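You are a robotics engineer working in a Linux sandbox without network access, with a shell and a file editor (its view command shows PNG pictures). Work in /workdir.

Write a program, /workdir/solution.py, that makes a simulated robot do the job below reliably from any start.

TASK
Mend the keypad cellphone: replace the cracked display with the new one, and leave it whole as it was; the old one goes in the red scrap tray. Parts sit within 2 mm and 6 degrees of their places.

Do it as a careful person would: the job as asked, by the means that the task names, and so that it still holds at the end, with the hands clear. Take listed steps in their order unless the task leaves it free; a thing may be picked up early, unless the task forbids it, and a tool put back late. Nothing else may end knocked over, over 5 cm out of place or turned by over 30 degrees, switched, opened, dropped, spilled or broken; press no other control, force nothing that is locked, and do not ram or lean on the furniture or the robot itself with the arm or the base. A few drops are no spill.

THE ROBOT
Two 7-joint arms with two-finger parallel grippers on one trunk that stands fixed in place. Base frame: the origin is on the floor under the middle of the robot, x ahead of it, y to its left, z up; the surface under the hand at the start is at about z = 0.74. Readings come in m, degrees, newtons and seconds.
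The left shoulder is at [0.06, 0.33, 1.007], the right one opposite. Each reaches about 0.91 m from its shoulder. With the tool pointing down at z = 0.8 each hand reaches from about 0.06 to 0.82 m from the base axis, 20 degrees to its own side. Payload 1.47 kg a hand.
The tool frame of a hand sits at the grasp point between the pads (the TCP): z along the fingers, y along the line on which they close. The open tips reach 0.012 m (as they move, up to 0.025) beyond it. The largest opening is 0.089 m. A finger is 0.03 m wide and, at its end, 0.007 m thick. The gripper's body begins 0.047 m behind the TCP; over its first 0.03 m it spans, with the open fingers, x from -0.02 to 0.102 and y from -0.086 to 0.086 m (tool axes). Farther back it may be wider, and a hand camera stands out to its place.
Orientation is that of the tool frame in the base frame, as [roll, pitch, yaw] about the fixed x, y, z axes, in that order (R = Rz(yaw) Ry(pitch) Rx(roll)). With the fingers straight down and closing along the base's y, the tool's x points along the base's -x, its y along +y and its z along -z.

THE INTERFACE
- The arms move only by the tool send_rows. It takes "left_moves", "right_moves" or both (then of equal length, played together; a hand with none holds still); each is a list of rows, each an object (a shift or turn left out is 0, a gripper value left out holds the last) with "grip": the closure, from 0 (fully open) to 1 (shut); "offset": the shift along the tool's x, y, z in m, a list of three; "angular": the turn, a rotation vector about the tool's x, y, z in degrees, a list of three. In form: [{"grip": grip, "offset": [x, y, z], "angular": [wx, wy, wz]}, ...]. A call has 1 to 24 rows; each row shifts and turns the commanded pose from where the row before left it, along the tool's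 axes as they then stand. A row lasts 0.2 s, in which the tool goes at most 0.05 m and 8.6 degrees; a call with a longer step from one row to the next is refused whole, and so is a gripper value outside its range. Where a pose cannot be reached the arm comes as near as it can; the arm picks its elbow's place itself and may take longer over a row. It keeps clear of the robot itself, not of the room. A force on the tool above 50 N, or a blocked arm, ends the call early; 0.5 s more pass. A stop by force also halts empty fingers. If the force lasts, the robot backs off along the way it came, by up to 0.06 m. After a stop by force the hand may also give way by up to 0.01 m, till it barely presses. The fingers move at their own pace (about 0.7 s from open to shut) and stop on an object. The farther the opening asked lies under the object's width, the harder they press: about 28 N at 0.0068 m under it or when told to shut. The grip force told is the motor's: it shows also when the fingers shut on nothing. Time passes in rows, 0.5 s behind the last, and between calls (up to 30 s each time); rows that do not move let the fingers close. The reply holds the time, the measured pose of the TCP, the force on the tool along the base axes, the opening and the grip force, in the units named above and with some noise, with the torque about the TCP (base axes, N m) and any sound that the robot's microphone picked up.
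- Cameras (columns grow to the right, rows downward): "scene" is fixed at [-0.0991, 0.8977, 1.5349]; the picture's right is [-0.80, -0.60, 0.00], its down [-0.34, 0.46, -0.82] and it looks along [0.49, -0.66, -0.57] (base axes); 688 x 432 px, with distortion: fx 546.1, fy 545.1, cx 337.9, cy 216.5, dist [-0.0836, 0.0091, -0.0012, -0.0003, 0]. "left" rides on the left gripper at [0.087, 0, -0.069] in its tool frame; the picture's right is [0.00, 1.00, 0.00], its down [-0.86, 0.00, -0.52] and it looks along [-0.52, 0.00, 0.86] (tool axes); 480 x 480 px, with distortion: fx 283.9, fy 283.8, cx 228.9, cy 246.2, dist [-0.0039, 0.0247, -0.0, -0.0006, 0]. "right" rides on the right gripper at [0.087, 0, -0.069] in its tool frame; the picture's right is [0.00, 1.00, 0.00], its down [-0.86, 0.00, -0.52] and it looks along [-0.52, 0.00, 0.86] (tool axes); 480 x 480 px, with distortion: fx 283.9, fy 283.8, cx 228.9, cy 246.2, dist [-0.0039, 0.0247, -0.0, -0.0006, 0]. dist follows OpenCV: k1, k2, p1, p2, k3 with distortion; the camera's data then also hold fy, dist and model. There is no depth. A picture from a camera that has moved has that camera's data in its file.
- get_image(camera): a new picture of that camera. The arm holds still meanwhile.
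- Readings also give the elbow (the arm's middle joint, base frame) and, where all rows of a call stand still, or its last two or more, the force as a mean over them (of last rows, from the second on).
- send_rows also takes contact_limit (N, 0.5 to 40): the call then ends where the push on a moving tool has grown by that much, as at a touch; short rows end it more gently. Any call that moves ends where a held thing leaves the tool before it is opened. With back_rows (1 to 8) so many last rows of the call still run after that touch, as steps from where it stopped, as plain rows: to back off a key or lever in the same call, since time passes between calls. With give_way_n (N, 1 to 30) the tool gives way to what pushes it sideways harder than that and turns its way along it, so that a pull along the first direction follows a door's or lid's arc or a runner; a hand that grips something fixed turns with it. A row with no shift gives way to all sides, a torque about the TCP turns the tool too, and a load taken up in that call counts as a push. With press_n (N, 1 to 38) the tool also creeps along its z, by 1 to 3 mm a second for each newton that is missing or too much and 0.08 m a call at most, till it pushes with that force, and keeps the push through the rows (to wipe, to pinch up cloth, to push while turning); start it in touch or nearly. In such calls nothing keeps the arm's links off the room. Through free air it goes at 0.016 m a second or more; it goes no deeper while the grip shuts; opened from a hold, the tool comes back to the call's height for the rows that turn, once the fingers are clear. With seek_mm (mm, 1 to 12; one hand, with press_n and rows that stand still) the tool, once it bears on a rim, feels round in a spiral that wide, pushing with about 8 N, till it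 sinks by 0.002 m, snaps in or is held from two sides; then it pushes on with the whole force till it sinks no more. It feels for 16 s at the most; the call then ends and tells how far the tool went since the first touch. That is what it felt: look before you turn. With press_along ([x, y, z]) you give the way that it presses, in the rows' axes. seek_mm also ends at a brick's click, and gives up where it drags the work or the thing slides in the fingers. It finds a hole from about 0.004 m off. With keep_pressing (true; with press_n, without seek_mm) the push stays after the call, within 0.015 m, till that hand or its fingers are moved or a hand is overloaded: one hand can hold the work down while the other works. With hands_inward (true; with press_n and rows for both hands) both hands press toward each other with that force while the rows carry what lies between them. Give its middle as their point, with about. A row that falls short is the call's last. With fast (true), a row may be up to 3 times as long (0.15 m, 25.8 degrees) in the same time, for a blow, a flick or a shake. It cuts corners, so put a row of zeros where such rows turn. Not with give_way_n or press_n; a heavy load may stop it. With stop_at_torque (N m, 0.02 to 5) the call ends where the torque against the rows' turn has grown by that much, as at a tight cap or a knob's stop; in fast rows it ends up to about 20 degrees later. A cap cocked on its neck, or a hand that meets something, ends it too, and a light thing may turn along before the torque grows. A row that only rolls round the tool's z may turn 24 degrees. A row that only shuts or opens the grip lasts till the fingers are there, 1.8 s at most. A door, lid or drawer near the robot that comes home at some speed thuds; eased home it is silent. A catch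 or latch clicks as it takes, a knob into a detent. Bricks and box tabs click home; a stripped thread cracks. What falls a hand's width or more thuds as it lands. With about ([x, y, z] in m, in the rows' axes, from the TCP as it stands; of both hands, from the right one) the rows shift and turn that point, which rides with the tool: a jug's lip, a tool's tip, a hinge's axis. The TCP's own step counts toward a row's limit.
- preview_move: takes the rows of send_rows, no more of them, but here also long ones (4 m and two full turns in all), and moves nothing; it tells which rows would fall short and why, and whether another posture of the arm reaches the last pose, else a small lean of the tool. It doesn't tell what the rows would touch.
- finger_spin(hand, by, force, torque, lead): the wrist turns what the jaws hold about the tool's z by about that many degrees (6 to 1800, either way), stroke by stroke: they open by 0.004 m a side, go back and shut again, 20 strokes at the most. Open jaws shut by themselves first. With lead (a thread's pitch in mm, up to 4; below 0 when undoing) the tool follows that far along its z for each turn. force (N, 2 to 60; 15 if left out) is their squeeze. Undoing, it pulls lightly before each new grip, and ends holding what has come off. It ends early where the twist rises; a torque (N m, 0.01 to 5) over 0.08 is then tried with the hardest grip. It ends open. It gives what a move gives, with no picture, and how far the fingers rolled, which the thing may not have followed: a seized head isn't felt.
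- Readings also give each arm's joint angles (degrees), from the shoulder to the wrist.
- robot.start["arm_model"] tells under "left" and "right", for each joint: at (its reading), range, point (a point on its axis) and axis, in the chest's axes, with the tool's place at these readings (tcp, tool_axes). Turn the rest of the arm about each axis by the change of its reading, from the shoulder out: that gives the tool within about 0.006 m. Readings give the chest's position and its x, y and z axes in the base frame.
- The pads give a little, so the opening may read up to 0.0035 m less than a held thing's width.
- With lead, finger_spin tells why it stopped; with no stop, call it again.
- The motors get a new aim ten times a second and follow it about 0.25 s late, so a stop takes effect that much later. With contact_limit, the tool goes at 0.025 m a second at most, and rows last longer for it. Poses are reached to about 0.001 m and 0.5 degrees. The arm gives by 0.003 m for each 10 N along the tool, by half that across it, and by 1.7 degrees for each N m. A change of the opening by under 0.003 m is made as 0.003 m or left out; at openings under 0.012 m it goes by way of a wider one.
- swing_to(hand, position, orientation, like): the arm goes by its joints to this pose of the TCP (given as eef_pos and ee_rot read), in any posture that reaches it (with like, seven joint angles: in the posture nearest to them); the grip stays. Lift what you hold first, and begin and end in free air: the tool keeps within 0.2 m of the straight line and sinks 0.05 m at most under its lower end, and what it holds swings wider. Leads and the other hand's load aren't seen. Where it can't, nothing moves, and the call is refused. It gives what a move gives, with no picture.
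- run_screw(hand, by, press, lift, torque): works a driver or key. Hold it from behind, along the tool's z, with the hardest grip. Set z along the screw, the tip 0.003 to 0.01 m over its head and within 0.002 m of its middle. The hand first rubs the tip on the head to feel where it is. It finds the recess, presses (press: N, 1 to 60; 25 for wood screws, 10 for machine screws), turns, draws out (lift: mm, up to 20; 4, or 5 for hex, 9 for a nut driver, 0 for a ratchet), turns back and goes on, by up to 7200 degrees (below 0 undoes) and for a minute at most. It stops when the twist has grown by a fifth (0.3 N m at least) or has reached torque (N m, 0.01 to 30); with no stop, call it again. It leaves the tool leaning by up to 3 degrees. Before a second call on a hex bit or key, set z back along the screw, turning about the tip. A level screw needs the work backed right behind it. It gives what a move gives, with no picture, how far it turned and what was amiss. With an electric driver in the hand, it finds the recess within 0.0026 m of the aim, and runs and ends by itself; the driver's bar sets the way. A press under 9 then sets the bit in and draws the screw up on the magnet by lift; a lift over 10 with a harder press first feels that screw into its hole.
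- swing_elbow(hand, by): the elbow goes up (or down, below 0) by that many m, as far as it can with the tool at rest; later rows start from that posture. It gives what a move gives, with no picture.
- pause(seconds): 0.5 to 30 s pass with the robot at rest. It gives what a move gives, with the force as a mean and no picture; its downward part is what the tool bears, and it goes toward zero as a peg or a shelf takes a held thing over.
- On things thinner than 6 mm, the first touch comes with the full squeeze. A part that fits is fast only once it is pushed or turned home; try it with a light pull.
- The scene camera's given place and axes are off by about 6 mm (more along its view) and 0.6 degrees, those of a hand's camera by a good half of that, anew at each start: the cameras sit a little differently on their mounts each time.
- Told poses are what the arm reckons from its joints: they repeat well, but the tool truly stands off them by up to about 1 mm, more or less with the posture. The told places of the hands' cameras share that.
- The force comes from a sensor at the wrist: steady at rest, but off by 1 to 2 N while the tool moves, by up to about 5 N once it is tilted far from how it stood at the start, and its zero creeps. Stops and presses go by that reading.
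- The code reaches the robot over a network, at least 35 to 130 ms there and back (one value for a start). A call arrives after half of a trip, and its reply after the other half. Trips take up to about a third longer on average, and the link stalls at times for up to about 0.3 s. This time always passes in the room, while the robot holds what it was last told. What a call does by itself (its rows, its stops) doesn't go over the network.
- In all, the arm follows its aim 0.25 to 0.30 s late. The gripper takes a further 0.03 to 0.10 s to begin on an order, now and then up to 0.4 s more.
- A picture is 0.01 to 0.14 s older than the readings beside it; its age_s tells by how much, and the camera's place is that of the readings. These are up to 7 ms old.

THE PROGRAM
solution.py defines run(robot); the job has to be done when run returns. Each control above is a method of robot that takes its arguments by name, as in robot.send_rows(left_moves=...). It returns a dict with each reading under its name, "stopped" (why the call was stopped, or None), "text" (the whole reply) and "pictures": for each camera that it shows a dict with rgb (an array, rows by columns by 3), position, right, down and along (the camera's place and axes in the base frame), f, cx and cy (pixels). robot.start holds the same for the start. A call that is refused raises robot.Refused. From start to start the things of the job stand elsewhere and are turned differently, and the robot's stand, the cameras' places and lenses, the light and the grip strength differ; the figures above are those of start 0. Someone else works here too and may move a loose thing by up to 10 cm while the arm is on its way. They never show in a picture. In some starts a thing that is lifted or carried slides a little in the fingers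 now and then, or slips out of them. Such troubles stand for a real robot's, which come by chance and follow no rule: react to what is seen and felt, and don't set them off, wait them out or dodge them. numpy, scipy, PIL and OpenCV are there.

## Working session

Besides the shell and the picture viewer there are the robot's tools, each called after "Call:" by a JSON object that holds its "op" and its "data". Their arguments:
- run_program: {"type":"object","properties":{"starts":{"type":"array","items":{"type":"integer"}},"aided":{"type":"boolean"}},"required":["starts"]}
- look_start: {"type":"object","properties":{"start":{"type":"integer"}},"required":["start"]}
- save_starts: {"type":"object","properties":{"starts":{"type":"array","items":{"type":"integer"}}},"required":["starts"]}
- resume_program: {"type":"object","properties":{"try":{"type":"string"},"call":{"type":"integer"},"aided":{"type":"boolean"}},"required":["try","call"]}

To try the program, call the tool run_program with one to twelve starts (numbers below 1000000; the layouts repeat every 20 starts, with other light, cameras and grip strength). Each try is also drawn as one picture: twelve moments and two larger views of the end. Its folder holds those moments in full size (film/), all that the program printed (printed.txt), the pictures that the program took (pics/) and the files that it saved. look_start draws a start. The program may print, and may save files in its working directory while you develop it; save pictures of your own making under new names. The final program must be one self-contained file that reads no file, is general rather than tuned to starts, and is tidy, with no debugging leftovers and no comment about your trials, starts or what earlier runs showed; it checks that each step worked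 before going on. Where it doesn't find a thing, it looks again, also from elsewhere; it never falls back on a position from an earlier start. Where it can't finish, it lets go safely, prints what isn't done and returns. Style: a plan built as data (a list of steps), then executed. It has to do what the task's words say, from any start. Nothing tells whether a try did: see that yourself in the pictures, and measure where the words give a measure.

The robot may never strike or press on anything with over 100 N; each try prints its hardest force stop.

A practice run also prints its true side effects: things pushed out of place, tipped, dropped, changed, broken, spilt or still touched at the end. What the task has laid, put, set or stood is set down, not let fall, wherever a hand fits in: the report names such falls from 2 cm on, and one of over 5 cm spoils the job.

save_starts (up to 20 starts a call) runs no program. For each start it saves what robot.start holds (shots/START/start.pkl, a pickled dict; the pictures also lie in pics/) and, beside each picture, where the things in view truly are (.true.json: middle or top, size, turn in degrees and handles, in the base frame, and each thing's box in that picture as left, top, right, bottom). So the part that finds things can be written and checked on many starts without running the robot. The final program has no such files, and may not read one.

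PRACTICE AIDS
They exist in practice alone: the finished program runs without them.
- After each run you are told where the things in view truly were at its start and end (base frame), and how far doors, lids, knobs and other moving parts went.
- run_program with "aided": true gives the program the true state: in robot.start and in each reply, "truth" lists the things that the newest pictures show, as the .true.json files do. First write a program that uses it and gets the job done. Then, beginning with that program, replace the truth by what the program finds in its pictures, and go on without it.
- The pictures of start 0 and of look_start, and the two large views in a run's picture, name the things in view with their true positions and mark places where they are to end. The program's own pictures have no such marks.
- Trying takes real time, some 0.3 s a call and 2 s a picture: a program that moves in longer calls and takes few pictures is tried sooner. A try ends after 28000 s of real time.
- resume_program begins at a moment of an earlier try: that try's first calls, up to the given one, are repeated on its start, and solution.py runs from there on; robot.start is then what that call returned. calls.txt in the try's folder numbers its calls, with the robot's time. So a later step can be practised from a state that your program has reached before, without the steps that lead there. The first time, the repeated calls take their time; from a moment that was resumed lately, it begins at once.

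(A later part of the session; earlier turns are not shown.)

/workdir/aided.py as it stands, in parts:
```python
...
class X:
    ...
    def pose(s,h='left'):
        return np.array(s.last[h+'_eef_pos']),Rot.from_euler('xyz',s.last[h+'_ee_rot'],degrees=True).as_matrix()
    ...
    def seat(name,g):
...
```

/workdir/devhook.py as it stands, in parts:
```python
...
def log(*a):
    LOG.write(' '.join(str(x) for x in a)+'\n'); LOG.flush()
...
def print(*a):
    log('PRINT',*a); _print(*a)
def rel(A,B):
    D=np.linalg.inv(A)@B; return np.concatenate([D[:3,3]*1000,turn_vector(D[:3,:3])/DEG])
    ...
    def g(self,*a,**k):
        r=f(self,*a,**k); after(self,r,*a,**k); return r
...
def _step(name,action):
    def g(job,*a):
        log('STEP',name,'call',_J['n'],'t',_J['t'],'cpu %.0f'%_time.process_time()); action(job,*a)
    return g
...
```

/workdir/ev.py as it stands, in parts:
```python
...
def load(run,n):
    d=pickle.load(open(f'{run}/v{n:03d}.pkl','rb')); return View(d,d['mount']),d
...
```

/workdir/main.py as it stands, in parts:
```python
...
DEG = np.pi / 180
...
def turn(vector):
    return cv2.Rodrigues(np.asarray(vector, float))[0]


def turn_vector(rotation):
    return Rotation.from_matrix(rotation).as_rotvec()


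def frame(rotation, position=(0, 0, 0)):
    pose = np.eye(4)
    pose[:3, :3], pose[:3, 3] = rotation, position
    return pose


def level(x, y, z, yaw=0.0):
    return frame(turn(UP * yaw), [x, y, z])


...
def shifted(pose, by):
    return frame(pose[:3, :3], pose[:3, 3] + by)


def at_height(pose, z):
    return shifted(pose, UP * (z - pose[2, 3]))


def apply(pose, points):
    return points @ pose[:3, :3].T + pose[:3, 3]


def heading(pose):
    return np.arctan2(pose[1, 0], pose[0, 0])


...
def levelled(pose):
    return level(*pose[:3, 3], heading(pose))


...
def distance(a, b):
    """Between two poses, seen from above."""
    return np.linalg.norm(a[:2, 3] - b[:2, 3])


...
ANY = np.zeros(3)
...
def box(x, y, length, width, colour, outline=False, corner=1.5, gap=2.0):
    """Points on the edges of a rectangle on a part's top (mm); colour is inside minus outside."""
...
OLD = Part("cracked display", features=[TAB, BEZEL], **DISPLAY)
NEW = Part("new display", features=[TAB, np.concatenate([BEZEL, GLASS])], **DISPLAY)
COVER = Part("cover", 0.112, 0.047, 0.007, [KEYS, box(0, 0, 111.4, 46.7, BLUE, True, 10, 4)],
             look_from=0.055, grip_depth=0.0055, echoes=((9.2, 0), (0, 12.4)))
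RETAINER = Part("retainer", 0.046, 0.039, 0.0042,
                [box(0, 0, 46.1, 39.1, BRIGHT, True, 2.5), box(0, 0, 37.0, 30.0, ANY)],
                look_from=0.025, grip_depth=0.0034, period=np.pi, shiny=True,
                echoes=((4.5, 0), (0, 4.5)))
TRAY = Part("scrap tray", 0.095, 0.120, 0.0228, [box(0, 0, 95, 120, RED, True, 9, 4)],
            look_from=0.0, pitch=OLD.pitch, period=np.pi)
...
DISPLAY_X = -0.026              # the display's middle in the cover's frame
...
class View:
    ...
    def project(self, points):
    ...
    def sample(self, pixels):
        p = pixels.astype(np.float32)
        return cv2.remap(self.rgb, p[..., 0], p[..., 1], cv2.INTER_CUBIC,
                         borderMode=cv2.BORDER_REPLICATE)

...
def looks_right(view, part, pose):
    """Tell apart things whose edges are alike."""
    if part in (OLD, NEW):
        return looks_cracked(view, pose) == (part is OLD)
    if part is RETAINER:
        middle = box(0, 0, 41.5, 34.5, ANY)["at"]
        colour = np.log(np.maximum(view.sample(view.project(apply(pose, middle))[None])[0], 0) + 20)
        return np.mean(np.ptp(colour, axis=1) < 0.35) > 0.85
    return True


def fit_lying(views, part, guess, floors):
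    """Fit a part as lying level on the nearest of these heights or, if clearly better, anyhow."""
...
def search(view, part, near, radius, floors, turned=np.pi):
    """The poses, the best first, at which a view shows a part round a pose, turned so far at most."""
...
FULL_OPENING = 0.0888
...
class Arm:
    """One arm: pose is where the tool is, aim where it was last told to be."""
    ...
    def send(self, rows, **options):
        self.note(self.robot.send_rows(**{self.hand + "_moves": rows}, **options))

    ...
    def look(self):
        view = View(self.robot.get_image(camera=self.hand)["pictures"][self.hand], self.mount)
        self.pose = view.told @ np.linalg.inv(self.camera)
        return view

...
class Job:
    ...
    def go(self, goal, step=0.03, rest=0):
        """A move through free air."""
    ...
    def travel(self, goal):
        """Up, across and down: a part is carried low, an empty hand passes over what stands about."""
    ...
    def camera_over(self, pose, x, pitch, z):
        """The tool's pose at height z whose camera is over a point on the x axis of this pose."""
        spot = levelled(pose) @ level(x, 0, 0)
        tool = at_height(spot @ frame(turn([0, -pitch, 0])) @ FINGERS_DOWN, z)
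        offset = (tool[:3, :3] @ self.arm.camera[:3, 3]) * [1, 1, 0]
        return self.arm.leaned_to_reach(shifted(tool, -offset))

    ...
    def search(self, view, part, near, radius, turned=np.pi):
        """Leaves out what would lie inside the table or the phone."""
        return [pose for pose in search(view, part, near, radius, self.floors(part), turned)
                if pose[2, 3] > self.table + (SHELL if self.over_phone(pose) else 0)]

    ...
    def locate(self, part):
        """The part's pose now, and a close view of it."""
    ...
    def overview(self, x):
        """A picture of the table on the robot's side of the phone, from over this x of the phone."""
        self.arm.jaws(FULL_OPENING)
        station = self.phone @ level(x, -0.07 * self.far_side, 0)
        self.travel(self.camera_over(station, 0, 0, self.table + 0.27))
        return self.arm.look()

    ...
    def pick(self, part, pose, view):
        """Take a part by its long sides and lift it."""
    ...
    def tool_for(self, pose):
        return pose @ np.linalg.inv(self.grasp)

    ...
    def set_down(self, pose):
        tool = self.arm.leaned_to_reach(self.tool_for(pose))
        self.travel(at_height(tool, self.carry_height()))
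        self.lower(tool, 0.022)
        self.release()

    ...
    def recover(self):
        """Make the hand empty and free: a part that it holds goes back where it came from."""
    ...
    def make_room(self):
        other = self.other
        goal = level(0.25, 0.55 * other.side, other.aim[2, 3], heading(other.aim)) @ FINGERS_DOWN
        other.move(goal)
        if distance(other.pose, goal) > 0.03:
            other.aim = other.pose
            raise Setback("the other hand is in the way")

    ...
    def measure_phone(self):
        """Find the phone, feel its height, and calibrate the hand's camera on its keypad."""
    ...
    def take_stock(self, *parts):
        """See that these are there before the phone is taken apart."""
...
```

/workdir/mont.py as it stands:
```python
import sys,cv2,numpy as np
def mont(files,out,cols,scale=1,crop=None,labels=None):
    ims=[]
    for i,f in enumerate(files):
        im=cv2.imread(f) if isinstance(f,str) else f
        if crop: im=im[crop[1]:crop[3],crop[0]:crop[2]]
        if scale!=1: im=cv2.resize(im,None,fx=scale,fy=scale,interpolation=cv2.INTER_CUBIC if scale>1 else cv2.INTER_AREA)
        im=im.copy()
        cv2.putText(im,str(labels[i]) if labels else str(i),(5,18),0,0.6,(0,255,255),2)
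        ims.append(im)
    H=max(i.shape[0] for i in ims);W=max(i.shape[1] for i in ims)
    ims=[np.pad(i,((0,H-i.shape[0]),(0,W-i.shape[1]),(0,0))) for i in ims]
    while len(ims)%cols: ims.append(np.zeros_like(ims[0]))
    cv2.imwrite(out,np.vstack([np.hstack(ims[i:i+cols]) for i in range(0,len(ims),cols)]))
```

View /workdir/my/m.png

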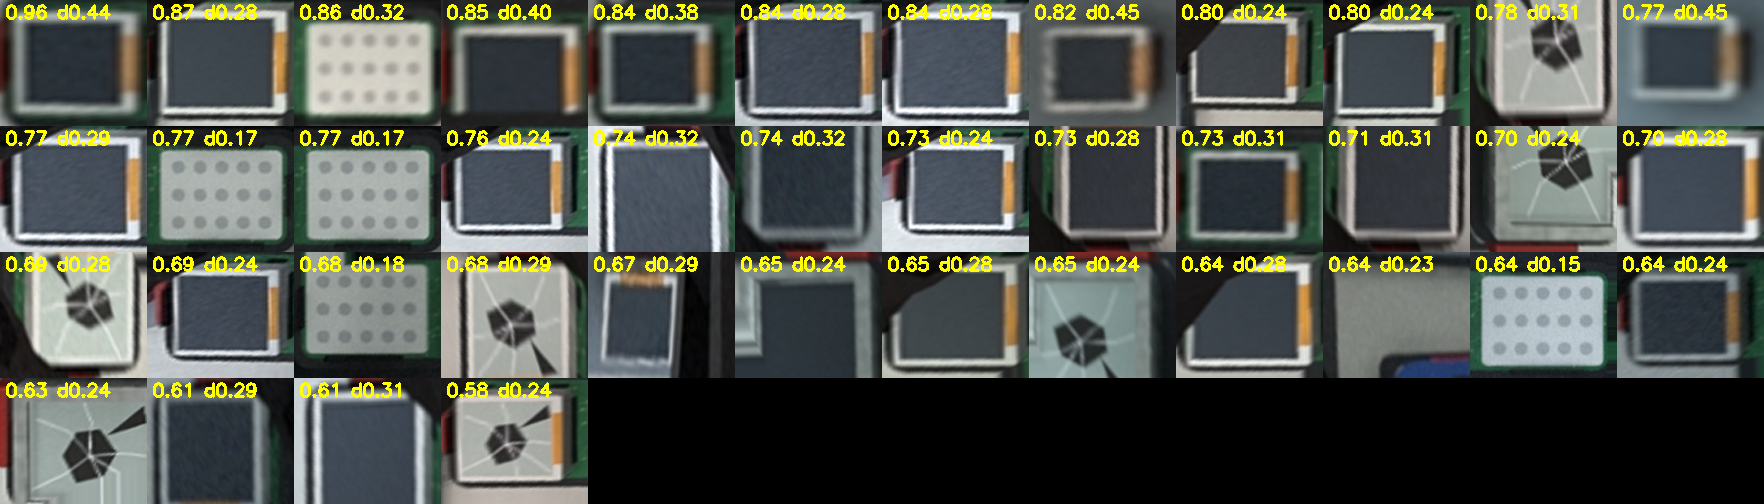

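```bash
cd /workdir && cat > t8.py <<'E'
import pickle,numpy as np,cv2
from main import box,ANY
np.set_printoptions(precision=2,suppress=True,linewidth=200)
R=pickle.load(open('my/ret.pkl','rb'))
def ring(im,l,w):
    p=(box(0,0,l,w,ANY,corner=3,gap=1)['at'][:,:2]/0.0005+[56,48]).astype(np.float32)
    return np.log(np.maximum(cv2.remap(im,p[None,:,0],p[None,:,1],cv2.INTER_LINEAR)[0],0)+20)
def feats(im):
    rings=np.concatenate([ring(im,41.5+k,34.5+k) for k in (-2,0,2)])
    mid=ring(im,41.5,34.5); g=rings.mean(1)
    tint=rings-g[:,None]; tint-=np.median(tint,0)
    hue=np.ptp(tint,axis=1)
    return [np.percentile(hue,90),np.percentile(hue,97),np.percentile(g,85)-np.percentile(g,15),np.percentile(g,50)-np.percentile(g,10),np.median(g)-np.median(ring(im,49,42).mean(1)),np.median(np.ptp(rings,axis=1))]
T=np.array([feats(r[4]) for r in R if r[0]=='T']); 
print(np.percentile(T,[0,2,50,98,100],axis=0))
for r in sorted([r for r in R if r[0]=='F'],key=lambda r:-r[3]): print('%.2f %.2f'%(r[3],r[5]),np.array(feats(r[4])))
for r in R:
    if r[0]=='T' and (feats(r[4])[1]>0.12 or feats(r[4])[2]>0.85): print(r[1:4],r[5],np.array(feats(r[4])))
E
python3 t8.py
```

```text
[[ 0.01  0.01  0.12  0.05 -0.03  0.02]
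 [ 0.01  0.01  0.26  0.08  0.05  0.02]
 [ 0.02  0.02  0.6   0.36  0.85  0.04]
 [ 0.12  0.36  0.74  0.47  1.2   0.11]
 [ 0.7   0.72  0.77  0.49  1.22  0.82]]
0.96 0.44 [0.47 0.54 0.27 0.14 0.73 0.05]
0.87 0.28 [0.36 0.64 0.94 0.66 0.96 0.04]
0.86 0.32 [0.08 0.13 1.39 1.44 1.01 0.06]
0.85 0.40 [0.62 0.69 0.87 0.21 0.37 0.16]
0.84 0.38 [0.26 0.42 1.05 0.57 0.45 0.11]
0.84 0.28 [0.35 0.58 0.92 0.63 0.96 0.08]
0.84 0.28 [0.52 0.83 0.9  0.58 0.93 0.09]
0.82 0.45 [0.14 0.31 0.87 0.58 0.04 0.03]
0.80 0.24 [0.08 0.11 1.15 0.68 0.32 0.04]
0.80 0.24 [0.14 0.28 1.03 0.34 0.33 0.05]
0.78 0.31 [0.04 0.16 0.6  0.68 1.   0.04]
0.77 0.45 [0.14 0.28 0.82 0.67 0.07 0.13]
0.77 0.29 [0.3  0.57 0.94 0.63 1.05 0.09]
0.77 0.17 [0.11 0.17 1.31 1.32 1.06 0.04]
0.77 0.17 [0.11 0.17 1.31 1.31 1.06 0.04]
0.76 0.24 [0.07 0.11 1.02 0.45 0.4  0.08]
0.74 0.32 [0.15 0.17 0.93 0.67 0.58 0.07]
0.74 0.32 [0.14 0.16 0.85 0.62 0.36 0.1 ]
0.73 0.24 [0.73 0.85 1.43 1.2  0.36 0.09]
0.73 0.28 [0.35 0.42 0.85 0.25 0.38 0.06]
0.73 0.31 [0.25 0.32 1.07 0.42 0.29 0.12]
0.71 0.31 [0.14 0.16 0.82 0.53 0.72 0.05]
0.70 0.24 [0.03 0.04 0.95 0.92 0.65 0.05]
0.70 0.28 [0.33 0.53 0.75 0.54 0.67 0.04]
0.69 0.28 [0.3  0.41 1.25 1.47 1.19 0.04]
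0.69 0.24 [0.6  0.75 1.39 1.18 0.33 0.08]
0.68 0.18 [0.08 0.12 1.49 1.47 1.14 0.04]
0.68 0.29 [0.04 0.04 0.56 0.63 0.85 0.04]
0.67 0.29 [0.13 0.31 1.05 0.97 0.15 0.05]
0.65 0.24 [0.14 0.14 0.78 0.72 0.68 0.08]
0.65 0.28 [0.67 0.81 1.45 1.16 0.87 0.05]
0.65 0.24 [0.04 0.05 1.03 0.95 0.78 0.11]
0.64 0.28 [0.84 0.98 1.7  1.22 0.68 0.07]
0.64 0.23 [0.24 0.48 0.56 0.74 0.71 0.04]
0.64 0.15 [0.16 0.31 1.32 1.35 1.2  0.09]
0.64 0.24 [0.12 0.2  0.83 0.53 0.59 0.1 ]
0.63 0.24 [0.04 0.04 0.19 0.1  0.36 0.04]
0.61 0.29 [0.28 0.34 0.9  0.62 0.45 0.12]
0.61 0.31 [0.16 0.17 0.94 0.69 0.59 0.07]
0.58 0.24 [0.06 0.15 1.06 0.76 0.66 0.06]
('022_start13', 200, np.float64(0.847636357737198)) 0.12146564833427098 [0.07 0.42 0.5  0.26 1.03 0.08]
('023_start17', 190, np.float64(0.7100716024967264)) 0.2767920615174586 [0.05 0.16 0.67 0.42 0.27 0.04]
('021_start2', 24, np.float64(0.6757216239369243)) 0.39346571633310407 [0.7  0.72 0.31 0.05 0.02 0.82]
('021_start8', 24, np.float64(0.6757216239369243)) 0.39177665879103335 [0.64 0.67 0.38 0.05 0.01 0.72]
('023_start18', 53, np.float64(0.5821964052039695)) 0.18129942856625797 [0.05 0.2  0.18 0.05 0.75 0.08]
('023_start18', 312, np.float64(0.5756912132621617)) 0.18127347734932306 [0.13 0.16 0.12 0.25 0.69 0.08]
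```

```bash
cd /workdir && python3 - <<'E'
s=open('main.py').read()
a=s.index('        middle = box(0, 0, 41.5'); b=s.index('    return True\n\n\ndef fit_lying')
s=s[:a]+'''        rim = np.concatenate([box(0, 0, 41.5 + k, 34.5 + k, ANY, corner=3)["at"] for k in (-2, 0, 2)])
        colour = np.log(np.maximum(view.sample(view.project(apply(pose, rim))[None])[0], 0) + 20)
        tint = colour - colour.mean(1, keepdims=True)
        usual = np.median(tint, 0)
        return (np.ptp(usual) < 0.35 and np.percentile(np.ptp(tint - usual, axis=1), 90) < 0.13
                and np.ptp(np.percentile(colour.mean(1), [15, 85])) < 1.05)
'''+s[b:]
open('main.py','w').write(s)
E
python3 ev.py retainer; for d in runs/02[0-3]*; do sed -n '/STEP snap on the retainer/,/STEP snap on the cover/p' $d/log.txt | grep -E "grasp v|at seat|see v.*retainer.*seat|feel True" | head -5 | awk -v d=$d 'BEGIN{printf "%s ",d} /grasp/{printf "| %s ", substr($0,14,42)} /at seat/{printf "| AT %s ", substr($0,11,20)} /see v/{i=index($0,"seat"); printf "| %s", substr($0,i)} END{print ""}'; done
```

```text
021_start5 203 q0.76 d0.13 tilt 0 [-1.2  0.1 -3. ] 1 BAD [-1.2  0.1 -3. ] 1 BAD
021_start6 153 q0.00 d0.16 tilt 0 None 0 BAD None 0 BAD
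022_start13 200 q0.74 d0.12 tilt 0 [ 1.   0.5 -0.7] 1 [ 1.   0.5 -0.7] 1
023_start17 186 q0.00 d0.20 tilt 9 None 0 BAD None 0 BAD
023_start17 190 q0.71 d0.27 tilt 9 [-5.8 -2.  -4.9] 1 BAD [-0.8 -2.  -4.9] 1 BAD
023_start17 194 q0.75 d0.14 tilt 9 [-0.1 -1.2 -2. ] 1 [-2.1 -1.  -4.9] 1 BAD
023_start17 198 q0.00 d0.20 tilt 9 None 0 BAD None 0 BAD
023_start17 201 q0.00 d0.20 tilt 9 None 0 BAD None 0 BAD
023_start17 205 q0.86 d0.32 tilt 9 [ 4.  -1.4  8. ] 2 BAD [ 4.  -1.4  8. ] 1 BAD
023_start17 209 q0.75 d0.15 tilt 9 [-0.5 -1.3 -2. ] 1 [-0.5 -1.3 -2. ] 1
023_start17 242 q0.73 d0.13 tilt 0 [ 0.4 -0.3 -2.9] 1 [ 0.4 -0.3 -2.9] 1
023_start18 283 q0.73 d0.12 tilt 0 [-0.1  0.3 -2.3] 1 [-0.1  0.3 -2.3] 1
113 views; bad [np.int64(7), np.int64(8)]
runs/020_start0 |  [-1.11 -0.29 -0.89  0.1   0.31 -0.18] q s |  [-0.04 -0.02  0.02 -0.    0.06  0.05] q s | AT  [-0.33  0.12  1.79  | seat [ 0.11 -0.1  -0.06  0.12]
runs/020_start1 |  [-0.98  0.52 -1.34  0.    1.07 -0.28] q s |  [ 0.   -0.01  0.01  0.    0.   -0.08] q s | AT  [-0.52 -0.05  1.53  | seat [ 0.31 -0.15 -0.21 -0.47]
runs/020_start3 |  [-0.44 -0.14  0.01  0.    0.11 -0.34] q s |  [ 0.04  0.03 -0.01 -0.    0.05  0.1 ] q s | AT  [-0.5  -0.01  1.05  | seat [ 0.07  0.36 -0.07 -0.24]
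runs/020_start4 
runs/021_start2 |  [-0.83  0.04  0.02  0.    0.11 -0.03] q s |  [ 0.05 -0.01  0.01  0.    0.05  0.02] q s | AT  [-0.9  -0.21  1.73  | seat [-0.02 -0.19 -0.91  0.21]
runs/021_start4 |  [-0.5   0.37 -0.04 -0.   -0.1  -0.21] q s |  [-0.02  0.04 -0.03 -0.   -0.06 -0.07] q s | AT  [-0.47  0.37  0.92  | seat [-0.1   0.47 -0.18  0.24]
runs/021_start5 |  [-0.56 -0.44 -1.32  0.03 -1.8   0.16] q s |  [ 0.01 -0.05  0.01  0.   -0.01  0.08] q s | AT  [ 0.1  -0.62  2.52  | seat [-0.29  0.51 -0.02 -0.51]
runs/021_start6 |  [ 0.07 -0.53 -0.06 -0.01 -0.01 -0.49] q s |  [-0.05 -0.04 -0.06 -0.   -0.01  0.06] q s | AT  [-0.07 -0.11  1.43  | seat [-0.17 -0.31  0.09  0.32]
runs/021_start7 |  [ 0.01  0.12 -0.03 -0.   -0.01 -0.39] q s |  [-0.    0.06 -0.04 -0.   -0.04  0.07] q s | AT  [ 0.3  -0.25  1.18  | seat [-0.02  0.17 -0.11 -0.06]
runs/021_start8 |  [-0.15  0.04 -0.02  0.    0.07 -0.34] q s |  [-0.06 -0.02 -0.02  0.    0.1  -0.07] q s | AT  [ 0.47 -0.31  0.97  | seat [ 0.   -0.32 -0.08 -0.15]
runs/022_start10 |  [-0.24  0.47 -0.04  0.01 -0.06  0.12] q s |  [-0.07  0.04 -0.03  0.    0.01 -0.  ] q s | AT  [-0.07  0.14  0.94  | seat [-0.01 -0.05 -0.13 -0.26]
runs/022_start11 |  [-0.6   0.22 -0.02  0.01  0.04 -0.11] q s |  [-0.03  0.03 -0.    0.    0.06  0.02] q s | AT  [-0.24 -0.07  1.25  | seat [ 0.33  0.25 -0.08  0.05]
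runs/022_start12 |  [-0.74  0.08 -1.19  0.04 -2.04  0.24] q s |  [ 0.01 -0.04  0.02  0.   -0.   -0.  ] q s | AT  [-0.21 -0.1   0.59  | seat [-0.09 -0.11 -0.22 -0.14]
runs/022_start13 |  [-1.18  0.27  0.01 -0.01  0.08 -0.4 ] q s |  [ 0.   -0.04  0.01 -0.01  0.05 -0.06] q s | AT  [-0.62 -0.23  0.85  | seat [-4.61  0.01 -0.16 -0.01]
runs/022_start14 |  [-0.72  0.34 -0.03 -0.   -0.03  0.06] q s |  [ 0.04  0.05 -0.04 -0.   -0.07  0.03] q s | AT  [ 0.06  0.1   0.82  | seat [-0.07  0.42  0.02  0.16]
runs/022_start9 |  [-1.59  0.29 -0.    0.    0.12 -0.32] q s |  [-0.02  0.05  0.    0.01  0.11 -0.05] q s | AT  [-0.39 -0.11  1.23  | seat [ 0.02 -0.13 -0.23 -0.32]
runs/023_start15 |  [-0.63 -0.68 -0.63  0.09  0.26  0.52] q s |  [-0.04 -0.03  0.01  0.01  0.07  0.21] q s | AT  [-0.49 -0.31  0.63  | seat [ 0.22  0.09 -0.25 -0.15]
runs/023_start16 |  [-0.38 -0.33 -0.57  0.01  0.46 -0.23] q s |  [ 0.03 -0.01 -0.01  0.   -0.06  0.02] q s | AT  [-0.27  0.1   2.41  | seat [ 0.64 -0.17  0.04 -0.03]
runs/023_start17 | seat [-1.57  0.44 -0.11 -0.35]| seat [-0.26  1.41 -2.83  0.24]|  [-0.53  0.08 -0.04  0.   -0.08  0.08] q s |  [-0.04  0.11 -0.05  0.   -0.05 -0.  ] q s 
runs/023_start18 |  [-0.22 -0.49 -0.05  0.    0.02 -0.02] q s |  [ 0.02 -0.07 -0.03 -0.    0.11 -0.04] q s | AT  [ 0.09  0.04  3.68  | seat [-4.88 -1.29  2.77  0.07]
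runs/023_start19 |  [-0.04  0.06 -0.04 -0.01 -0.02 -0.26] q s |  [-0.05  0.05 -0.04 -0.    0.02  0.06] q s | AT  [-0.16 -0.28  0.84  | seat [ 0.07 -0.19 -0.08  0.34]
```

```bash
cd /workdir && cat > drophook.py <<'E'

# ---- development only: let go of a part at a random point of a carry, to practise the recovery
_mv0=Arm.move; _dropped=set(); P_DROP=0.7
def _dmove(self,goal,step=0.03,rest=0,**o):
    j=_J['job']
    if 'rng' not in _J: _J['rng']=np.random.default_rng(int(j.robot.start['pictures']['left']['rgb'].sum())+SEED)
    rng=_J['rng']
    if j.held and self is j.arm and distance(self.aim,goal)>0.04 and _J['step'] not in _dropped:
        _dropped.add(_J['step'])
        if rng.random()<P_DROP:
            f=rng.uniform(0.03,0.8); a=self.aim; w=j.held.width
            mid=frame(a[:3,:3]@turn(f*turn_vector(a[:3,:3].T@goal[:3,:3])),a[:3,3]+f*(goal[:3,3]-a[:3,3]))
            _mv0(self,mid,step)
            self.send([{"grip":1-(w+0.005)/FULL_OPENING}]); self.send([{"grip":1-(w-0.008)/FULL_OPENING}])
            log('DEVDROP',j.held.name,'at',rel(j.phone,self.pose@j.grasp)[:3])
            self.aim=self.pose; self.lost_hold=True; self.stopped='dev drop'
            return False
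    return _mv0(self,goal,step,rest,**o)
Arm.move=_dmove
E
sed -i "s/        log('STEP',name,/        _J['step']=name; log('STEP',name,/" devhook.py
cat > mk.sh <<'E'
#!/bin/bash
cat main.py devhook.py > solution.py
if [ -n "$1" ]; then echo "SEED=$1" >> solution.py; cat drophook.py >> solution.py; fi
E
./mk.sh 1; python3 -c "import ast;ast.parse(open('/workdir/solution.py').read())"
```

```text
(no output)
```

Call:
{"op": "run_program", "data": {"starts": [0,3,7,12], "aided": true}}

```text
start 0: the program ran to its end; ended at 325 s after 259 calls; force stops 3, the hardest at 50 N; side effects: none; picture: runs/024_start0/film.png
truly, at the start (base frame, m): new display middle [0.343, 0.19, 0.755], turned -85.0 degrees; steel display retainer middle [0.458, 0.043, 0.775], turned -90.0 degrees; blue keypad cover middle [0.458, 0.017, 0.777], turned -90.0 degrees; cracked display middle [0.458, 0.043, 0.775], turned -90.0 degrees; red scrap tray top [0.463, -0.151, 0.744], turned -90.0 degrees; red scrap tray middle [0.463, -0.151, 0.752], turned -90.0 degrees; small parts board middle [0.415, 0.196, 0.746], turned -85.0 degrees; screen spray bottle middle [0.473, 0.33, 0.797], turned -90.0 degrees; teal spray cap middle [0.328, 0.332, 0.758], turned 90.0 degrees; black spray nozzle middle [0.393, 0.335, 0.748], turned 90.0 degrees; keypad cellphone leaflet middle [0.696, 0.097, 0.873], turned -89.0 degrees
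truly, at the end (base frame, m): new display middle [0.458, 0.043, 0.775], turned -90.0 degrees; steel display retainer middle [0.458, 0.043, 0.775], turned -90.0 degrees; blue keypad cover middle [0.399, 0.006, 0.744], turned -90.0 degrees; cracked display middle [0.463, -0.15, 0.746], turned -90.0 degrees; red scrap tray top [0.463, -0.151, 0.744], turned -90.0 degrees; small parts board middle [0.415, 0.196, 0.746], turned -85.0 degrees; red scrap tray middle [0.463, -0.151, 0.752], turned -90.0 degrees; keypad cellphone leaflet middle [0.696, 0.097, 0.873], turned -89.0 degrees; screen spray bottle middle [0.473, 0.33, 0.797], turned -90.0 degrees; black spray nozzle middle [0.393, 0.335, 0.748], turned 90.0 degrees; teal spray cap middle [0.328, 0.332, 0.758], turned 90.0 degrees
take off the cover: the cover slipped out of the fingers
snap on the cover: the hand didn't get where it should (None)
snap on the cover: the hand didn't get where it should (None)
snap on the cover: the hand didn't get where it should (stopped in row 3 (left hand): the force on the tool passed its limit at 50 N (the readings are from after the stop); the commanded pose is now the measured one)
snap on the cover: the hand didn't get where it should (stopped in row 3 (left hand): the force on the tool passed its limit at 50 N (the readings are from after the stop); the commanded pose is now the measured one)
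snap on the cover: the hand didn't get where it should (stopped in row 3 (left hand): the force on the tool passed its limit at 50 N (the readings are from after the stop); the commanded pose is now the measured one)
snap on the cover: the hand didn't get where it should (None)
snap on the cover: the hand didn't get where it should (None)
Not done: snap on the cover; take the hand away

start 3: the program ran to its end; ended at 539 s after 207 calls; force stops 0; side effects: none; picture: runs/024_start3/film.png
truly, at the start (base frame, m): new display middle [0.354, 0.187, 0.755], turned -93.0 degrees; steel display retainer middle [0.408, 0.043, 0.775], turned -90.0 degrees; blue keypad cover middle [0.408, 0.017, 0.777], turned -90.0 degrees; cracked display middle [0.408, 0.043, 0.775], turned -90.0 degrees; red scrap tray top [0.413, -0.151, 0.744], turned -90.0 degrees; screen spray bottle middle [0.423, 0.33, 0.797], turned -90.0 degrees; small parts board middle [0.425, 0.183, 0.746], turned -93.0 degrees; red scrap tray middle [0.413, -0.151, 0.752], turned -90.0 degrees; black spray nozzle middle [0.343, 0.335, 0.748], turned 90.0 degrees; teal spray cap middle [0.278, 0.332, 0.758], turned 90.0 degrees; keypad cellphone leaflet middle [0.664, 0.081, 0.873], turned -92.0 degrees
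truly, at the end (base frame, m): new display middle [0.354, 0.187, 0.755], turned -93.0 degrees; steel display retainer middle [0.408, 0.043, 0.775], turned -90.0 degrees; blue keypad cover middle [0.335, 0.013, 0.744], turned -88.0 degrees; cracked display middle [0.408, 0.043, 0.775], turned -90.0 degrees; red scrap tray top [0.413, -0.151, 0.744], turned -90.0 degrees; small parts board middle [0.425, 0.183, 0.746], turned -93.0 degrees; teal spray cap middle [0.278, 0.332, 0.758], turned 90.0 degrees; black spray nozzle middle [0.343, 0.335, 0.748], turned 90.0 degrees; screen spray bottle middle [0.423, 0.33, 0.797], turned -90.0 degrees; red scrap tray middle [0.413, -0.151, 0.752], turned -90.0 degrees; keypad cellphone leaflet middle [0.664, 0.081, 0.873], turned -92.0 degrees
take off the cover: the cover slipped out of the fingers
take off the cover: the cover isn't to be seen
take off the cover: the cover isn't to be seen
take off the cover: the cover isn't to be seen
take off the cover: the cover isn't to be seen
take off the cover: the cover isn't to be seen
take off the cover: the cover isn't to be seen
Not done: take off the cover; take off the retainer; put the cracked display in the scrap tray; lay in the new display; snap on the retainer; snap on the cover; take the hand away

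start 7: the program ran to its end; ended at 536 s after 204 calls; force stops 0; side effects: none; picture: runs/024_start7/film.png
truly, at the start (base frame, m): new display middle [0.392, 0.274, 0.755], turned -97.0 degrees; steel display retainer middle [0.458, 0.093, 0.775], turned -90.0 degrees; blue keypad cover middle [0.458, 0.067, 0.777], turned -90.0 degrees; cracked display middle [0.458, 0.093, 0.775], turned -90.0 degrees; red scrap tray top [0.463, -0.101, 0.744], turned -90.0 degrees; red scrap tray middle [0.463, -0.101, 0.752], turned -90.0 degrees; screen spray bottle middle [0.473, 0.38, 0.797], turned -90.0 degrees; teal spray cap middle [0.328, 0.382, 0.758], turned 90.0 degrees; black spray nozzle middle [0.393, 0.385, 0.748], turned 90.0 degrees; small parts board middle [0.463, 0.266, 0.746], turned -97.0 degrees; keypad cellphone leaflet middle [0.708, 0.115, 0.873], turned -88.0 degrees
truly, at the end (base frame, m): new display middle [0.392, 0.274, 0.755], turned -97.0 degrees; steel display retainer middle [0.458, 0.093, 0.775], turned -90.0 degrees; blue keypad cover middle [0.382, 0.059, 0.744], turned -85.0 degrees; cracked display middle [0.458, 0.093, 0.775], turned -90.0 degrees; teal spray cap middle [0.328, 0.382, 0.758], turned 90.0 degrees; small parts board middle [0.463, 0.266, 0.746], turned -97.0 degrees; black spray nozzle middle [0.393, 0.385, 0.748], turned 90.0 degrees; screen spray bottle middle [0.473, 0.38, 0.797], turned -90.0 degrees; red scrap tray middle [0.463, -0.101, 0.752], turned -90.0 degrees; keypad cellphone leaflet middle [0.708, 0.115, 0.873], turned -88.0 degrees
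take off the cover: the cover slipped out of the fingers
take off the cover: the cover isn't to be seen
take off the cover: the cover isn't to be seen
take off the cover: the cover isn't to be seen
take off the cover: the cover isn't to be seen
take off the cover: the cover isn't to be seen
take off the cover: the cover isn't to be seen
Not done: take off the cover; take off the retainer; put the cracked display in the scrap tray; lay in the new display; snap on the retainer; snap on the cover; take the hand away

start 12: the program ran to its end; ended at 295 s after 195 calls; force stops 0; side effects: none; picture: runs/024_start12/film.png
truly, at the start (base frame, m): new display middle [0.337, 0.106, 0.755], turned -91.0 degrees; steel display retainer middle [0.408, -0.057, 0.775], turned -90.0 degrees; blue keypad cover middle [0.408, -0.083, 0.777], turned -90.0 degrees; cracked display middle [0.408, -0.057, 0.775], turned -90.0 degrees; red scrap tray top [0.293, -0.055, 0.744], turned -139.0 degrees; screen spray bottle middle [0.423, 0.23, 0.797], turned -90.0 degrees; small parts board middle [0.409, 0.104, 0.746], turned -91.0 degrees; black spray nozzle middle [0.343, 0.235, 0.748], turned 90.0 degrees; teal spray cap middle [0.278, 0.232, 0.758], turned 90.0 degrees; keypad cellphone leaflet middle [0.665, -0.056, 0.873], turned -94.0 degrees; red scrap tray middle [0.293, -0.055, 0.752], turned -139.0 degrees
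truly, at the end (base frame, m): new display middle [0.337, 0.106, 0.755], turned -91.0 degrees; steel display retainer middle [0.39, -0.219, 0.742], turned -90.0 degrees; blue keypad cover middle [0.305, -0.211, 0.744], turned -90.0 degrees; cracked display middle [0.365, -0.009, 0.748], turned -114.0 degrees; red scrap tray top [0.293, -0.055, 0.744], turned -139.0 degrees; red scrap tray middle [0.293, -0.055, 0.752], turned -139.0 degrees; small parts board middle [0.409, 0.104, 0.746], turned -91.0 degrees; screen spray bottle middle [0.423, 0.23, 0.797], turned -90.0 degrees; teal spray cap middle [0.278, 0.232, 0.758], turned 90.0 degrees; black spray nozzle middle [0.343, 0.235, 0.748], turned 90.0 degrees; keypad cellphone leaflet middle [0.665, -0.056, 0.873], turned -94.0 degrees
take off the retainer: the retainer slipped out of the fingers
put the cracked display in the scrap tray: the cracked display slipped out of the fingers
put the cracked display in the scrap tray: the hand didn't get where it should (None)
put the cracked display in the scrap tray: the hand didn't get where it should (None)
put the cracked display in the scrap tray: the hand didn't get where it should (None)
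put the cracked display in the scrap tray: the hand didn't get where it should (None)
put the cracked display in the scrap tray: the hand didn't get where it should (None)
put the cracked display in the scrap tray: the hand didn't get where it should (None)
Not done: put the cracked display in the scrap tray; lay in the new display; snap on the retainer; snap on the cover; take the hand away
```

```bash
cd /workdir && sed -n '/STEP snap on the cover/,$p' runs/024_start0/log.txt | head -24 | cut -c1-190; echo =====; sed -n '/DEVDROP/,$p' runs/024_start3/log.txt | head -16 | cut -c1-190; echo ====;  sed -n '/DEVDROP cracked/,$p' runs/024_start12/log.txt | head -16 | cut -c1-190
```

```text
STEP snap on the cover call 215 t 271.9 cpu 17
   see v219 cover [398.02   5.55 746.52] y-90.26 t0.0 1 [0.99 0.98 0.98 0.88] 
PRINT snap on the cover: the hand didn't get where it should (None)
STEP snap on the cover call 223 t 283.9 cpu 18
PRINT snap on the cover: the hand didn't get where it should (None)
STEP snap on the cover call 225 t 285.7 cpu 18
   see v229 cover [398.32   5.46 746.52] y-90.28 t0.0 1 [1.   1.   1.   0.88] 
    [231] t291.6 ['stopped in row 3 (left hand): the force on the tool passed its limit at 50 N (the readings are from after the '] w 0.0555 F [ 0.4 -0.3 -0.2]
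PRINT snap on the cover: the hand didn't get where it should (stopped in row 3 (left hand): the force on the tool passed its limit at 50 N (the readings are from after the stop); the command
STEP snap on the cover call 233 t 294.0 cpu 19
   see v237 cover [398.46   5.83 746.5 ] y-90.27 t0.0 1 [1.   1.   1.   0.88] 
    [239] t300.2 ['stopped in row 3 (left hand): the force on the tool passed its limit at 50 N (the readings are from after the '] w 0.0555 F [0.  1.3 1.7]
PRINT snap on the cover: the hand didn't get where it should (stopped in row 3 (left hand): the force on the tool passed its limit at 50 N (the readings are from after the stop); the command
STEP snap on the cover call 241 t 302.8 cpu 19
   see v245 cover [398.1    5.63 746.49] y-90.27 t0.0 1 [1.   1.   1.   0.88] 
    [247] t309.0 ['stopped in row 3 (left hand): the force on the tool passed its limit at 50 N (the readings are from after the '] w 0.0555 F [-0.1 -0.1  0.4]
PRINT snap on the cover: the hand didn't get where it should (stopped in row 3 (left hand): the force on the tool passed its limit at 50 N (the readings are from after the stop); the command
STEP snap on the cover call 249 t 311.4 cpu 20
   see v253 cover [398.31   5.55 746.53] y-90.26 t0.0 1 [1.   1.   1.   0.88] 
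PRINT snap on the cover: the hand didn't get where it should (None)
STEP snap on the cover call 257 t 322.7 cpu 21
PRINT snap on the cover: the hand didn't get where it should (None)
PRINT Not done: snap on the cover; take the hand away
=====
DEVDROP cover at [  3.59 -16.58  12.93]
PRINT take off the cover: the cover slipped out of the fingers
STEP take off the cover call 50 t 73.9 cpu 10
   spot [ 142. -122.]
   see v60 cover None 0 [0.22 0.21 0.19 0.17] 
   see v60 cover None 0 [0.36 0.35 0.34 0.31] 
   see v64 cover None 0 [0.4  0.39 0.39 0.38] 
   see v66 cover None 0 [0.49 0.42 0.39 0.39] 
   see v68 cover None 0 [0.46 0.43 0.38 0.36] 
   see v70 cover None 0 [0.52 0.52 0.51 0.51] 
   see v72 cover None 0 [0.4  0.31 0.3  0.26] 
   see v74 cover None 0 [0.41 0.4  0.37 0.29] 
   see v76 cover None 0 [0.35 0.33 0.33 0.29] 
PRINT take off the cover: the cover isn't to be seen
STEP take off the cover call 77 t 152.9 cpu 58
   spot [ 142. -122.]
====
DEVDROP cracked display at [-50.25 -31.03  10.2 ]
PRINT put the cracked display in the scrap tray: the cracked display slipped out of the fingers
STEP put the cracked display in the scrap tray call 127 t 178.8 cpu 17
   see v131 scrap tray [293.16 -55.02 762.32] y-139.36 t0.0 2 [1.   0.67 0.57] 
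   see v135 cracked display None 0 [0.39 0.37 0.36 0.35] 
   see v135 cracked display None 0 [0.6  0.58 0.52 0.5 ] 
   see v139 cracked display None 0 [0.75 0.71 0.68 0.68] 
   see v141 cracked display [408.35 -93.94 776.27] y91.80 t0.0 1 [0.67 0.64 0.51 0.47] seat [  36.93    0.13    0.01 -178.11]
PRINT put the cracked display in the scrap tray: the hand didn't get where it should (None)
STEP put the cracked display in the scrap tray call 144 t 206.2 cpu 23
   see v147 scrap tray [292.88 -54.74 762.19] y-139.38 t0.0 2 [1.   0.66 0.59] 
   see v151 cracked display None 0 [0.36 0.34 0.33 0.32] 
   see v151 cracked display None 0 [0.55 0.54 0.54 0.51] 
   see v155 cracked display None 0 [0.85 0.75 0.7  0.68] 
   see v157 cracked display [408.35 -93.97 776.27] y92.13 t0.0 1 [0.68 0.65 0.59 0.49] seat [  36.95    0.14    0.01 -177.78]
PRINT put the cracked display in the scrap tray: the hand didn't get where it should (None)
```

```bash
cd /workdir && python3 - <<'E'
import pickle,glob
from mont import mont
L=[('024_start0',219),('024_start3',60),('024_start3',64),('024_start7',None),('024_start12',135),('024_start12',139),('024_start12',141),('024_start3',70)]
ims=[];lab=[]
for r,n in L:
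    if n is None:
        import re; n=int(re.search(r'see v(\d+) cover None',open(f'runs/{r}/log.txt').read()).group(1))
    d=pickle.load(open(f'runs/{r}/v{n:03d}.pkl','rb')); ims.append(d['rgb'][:,:,::-1]); lab.append(f'{r[4:]} {n}')
    print(r,n,[(t['name'],t['centre'],t['yaw'],t['tilt'],t['foot_top_z']) for t in d['truth'] if ('cover' in t['name'] or 'cracked' in t['name']) and 'centre' in t])
mont(ims,'my/m.png',4,1,None,labels=lab)
E
```

```text
024_start0 219 [('blue keypad cover', [0.399, 0.006, 0.744], -90.0, 0, [0.74, 0.747]), ('cracked display', [0.463, -0.15, 0.746], -90.0, 0, [0.744, 0.748])]
024_start3 60 [('blue keypad cover', [0.335, 0.013, 0.744], -88.0, 180, [0.74, 0.747]), ('cracked display', [0.408, 0.043, 0.775], -90.0, 0, [0.773, 0.777])]
024_start3 64 [('blue keypad cover', [0.335, 0.013, 0.744], -88.0, 180, [0.74, 0.747]), ('cracked display', [0.408, 0.043, 0.775], -90.0, 0, [0.773, 0.777])]
024_start7 57 [('blue keypad cover', [0.382, 0.059, 0.744], -85.0, 180, [0.74, 0.747]), ('cracked display', [0.458, 0.093, 0.775], -90.0, 0, [0.773, 0.777])]
024_start12 135 [('blue keypad cover', [0.305, -0.211, 0.744], -90.0, 0, [0.74, 0.747]), ('cracked display', [0.365, -0.009, 0.748], -114.0, 165, [0.74, 0.755])]
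024_start12 139 [('blue keypad cover', [0.305, -0.211, 0.744], -90.0, 0, [0.74, 0.747]), ('cracked display', [0.365, -0.009, 0.748], -114.0, 165, [0.74, 0.755])]
024_start12 141 [('blue keypad cover', [0.305, -0.211, 0.744], -90.0, 0, [0.74, 0.747]), ('cracked display', [0.365, -0.009, 0.748], -114.0, 165, [0.74, 0.755])]
024_start3 70 [('blue keypad cover', [0.335, 0.013, 0.744], -88.0, 180, [0.74, 0.747]), ('cracked display', [0.408, 0.043, 0.775], -90.0, 0, [0.773, 0.777])]
```

View /workdir/my/m.png

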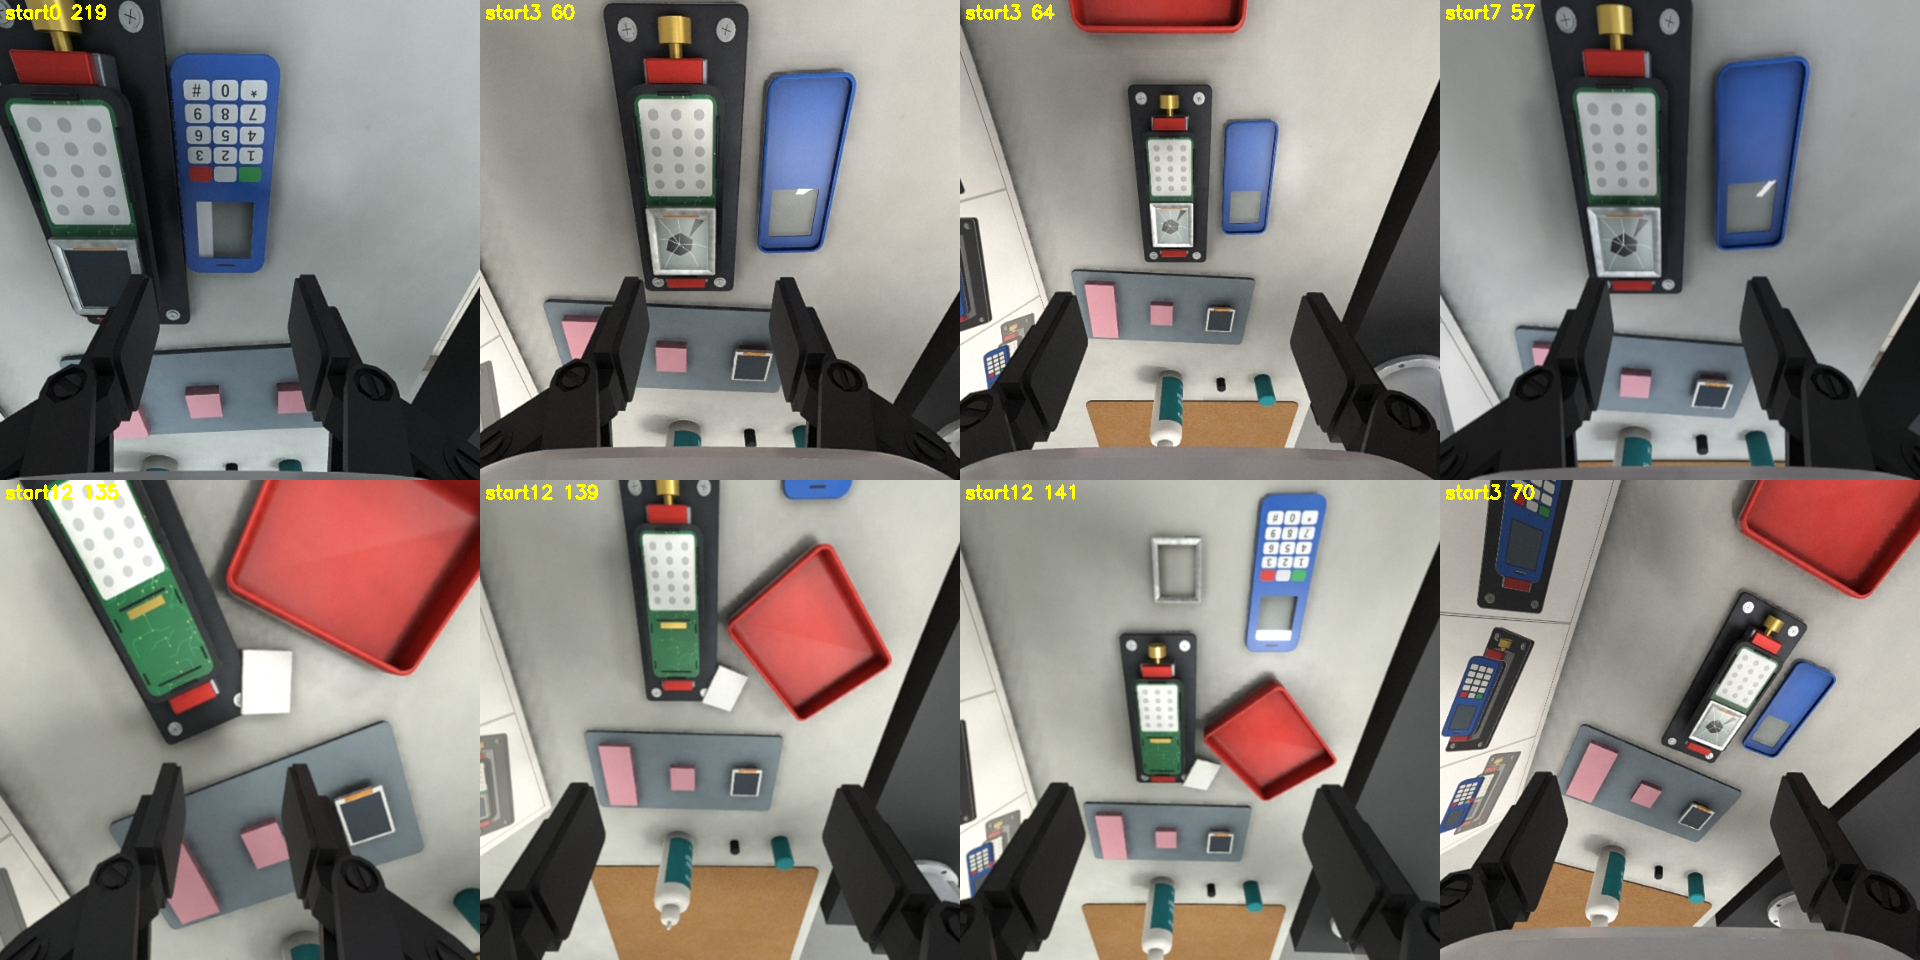

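```bash
cd /workdir && cat > dropexp.py <<'E'

# ---- experiment: where do dropped parts land?
TN={COVER:'blue keypad cover',RETAINER:'steel display retainer',OLD:'cracked display',NEW:'new display'}
def tr(job,part):
    v=job.arm.look(); d=pickle.load(open('v%03d.pkl'%v.n,'rb'))
    for t in d['truth']:
        if t['name']==TN[part] and 'centre' in t: return t,v.n
    return None,v.n
def dropgo(job,goal,f):
    arm=job.arm; a=arm.aim; w=job.held.width
    shift=goal[:3,3]-a[:3,3]; spin=turn_vector(a[:3,:3].T@goal[:3,:3])
    n=int(np.ceil(max(np.linalg.norm(shift)/0.02,np.linalg.norm(spin)/(7*DEG))))
    L=np.linalg.norm(shift); k=int(f*n); fr=f*n-k
    steps=([fr/n] if fr>0.02 else [])+[1/n]*k; m=len(steps); steps+=[1/n]*2
    rows=[]; done=0
    for i,s in enumerate(steps):
        r={"offset":(shift@a[:3,:3]@turn(spin*done)*s).tolist(),"angular":(spin*s/DEG).tolist()}; done+=s
        if i>=m: r['grip']=1-(w+0.004)/FULL_OPENING
        rows.append(r)
    arm.send(rows); arm.aim=arm.pose
    job.where[job.held]=levelled(arm.pose@job.grasp); job.held=None
def run(robot):
    job=Job(robot); rng=np.random.default_rng(int(robot.start['pictures']['left']['rgb'].sum())+SEED)
    job.make_room(); job.measure_phone(); job.take_stock(NEW,TRAY); arm=job.arm
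    for part in (COVER,RETAINER,OLD,NEW):
        try:
            pose,view=job.locate(part); job.pick(part,pose,view); home=arm.aim; inbound=False
            if part in (COVER,RETAINER):
                goal=shifted(home,job.phone[:3,:3]@[0.02 if part is COVER else 0.15,-0.11*job.far_side,0])
                f=rng.uniform(0.08,0.55)
                if part is COVER and not COVERS:
                    job.set_down(at_height(goal@job.grasp,job.table+part.height)); continue
                inbound=rng.random()<0.5
                if inbound: job.go(goal,0.02,2); goal=home; f=1-f
            elif part is OLD: goal=at_height(job.tool_for(job.where[TRAY]),home[2,3]); f=rng.uniform(0.1,0.85)
            else: goal=at_height(job.tool_for(job.seat[OLD]),home[2,3]); f=rng.uniform(0.05,0.9)
            dropgo(job,goal,f)
        except Setback as e: log('PRINT',e); 
        job.recover()
        job.overview(0.1); t,n0=tr(job,part)
        if t is None: log('DROP',part.name,'unseen'); continue
        T=level(*t['centre'],t['yaw']*DEG)
        job.travel(job.camera_over(level(*t['centre'],heading(job.phone)),part.look_from,part.pitch,job.table+0.095)); t2,n=tr(job,part)
        log('DROP %-16s in%d f%.2f'%(part.name,inbound,f),'at',(rel(job.phone,T)[[0,1,2,5]]*[1,job.far_side,1,1]+[0,0,40,0]).round(),'tilt',t['tilt'],'z',((np.array(t['foot_top_z'])-0.74)*1000).round(),'v',n0,n)
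        r=rel(job.phone,T)
        if part in (COVER,RETAINER) and abs(r[1])<68 and abs(r[0]-DISPLAY_X*1000)<40+part.length*500: 
            if part is COVER or r[2]>-15: return
E
cat main.py devhook.py > solution.py; echo "SEED=1; COVERS=False" >> solution.py; cat dropexp.py >> solution.py
```

```text
(no output)
```

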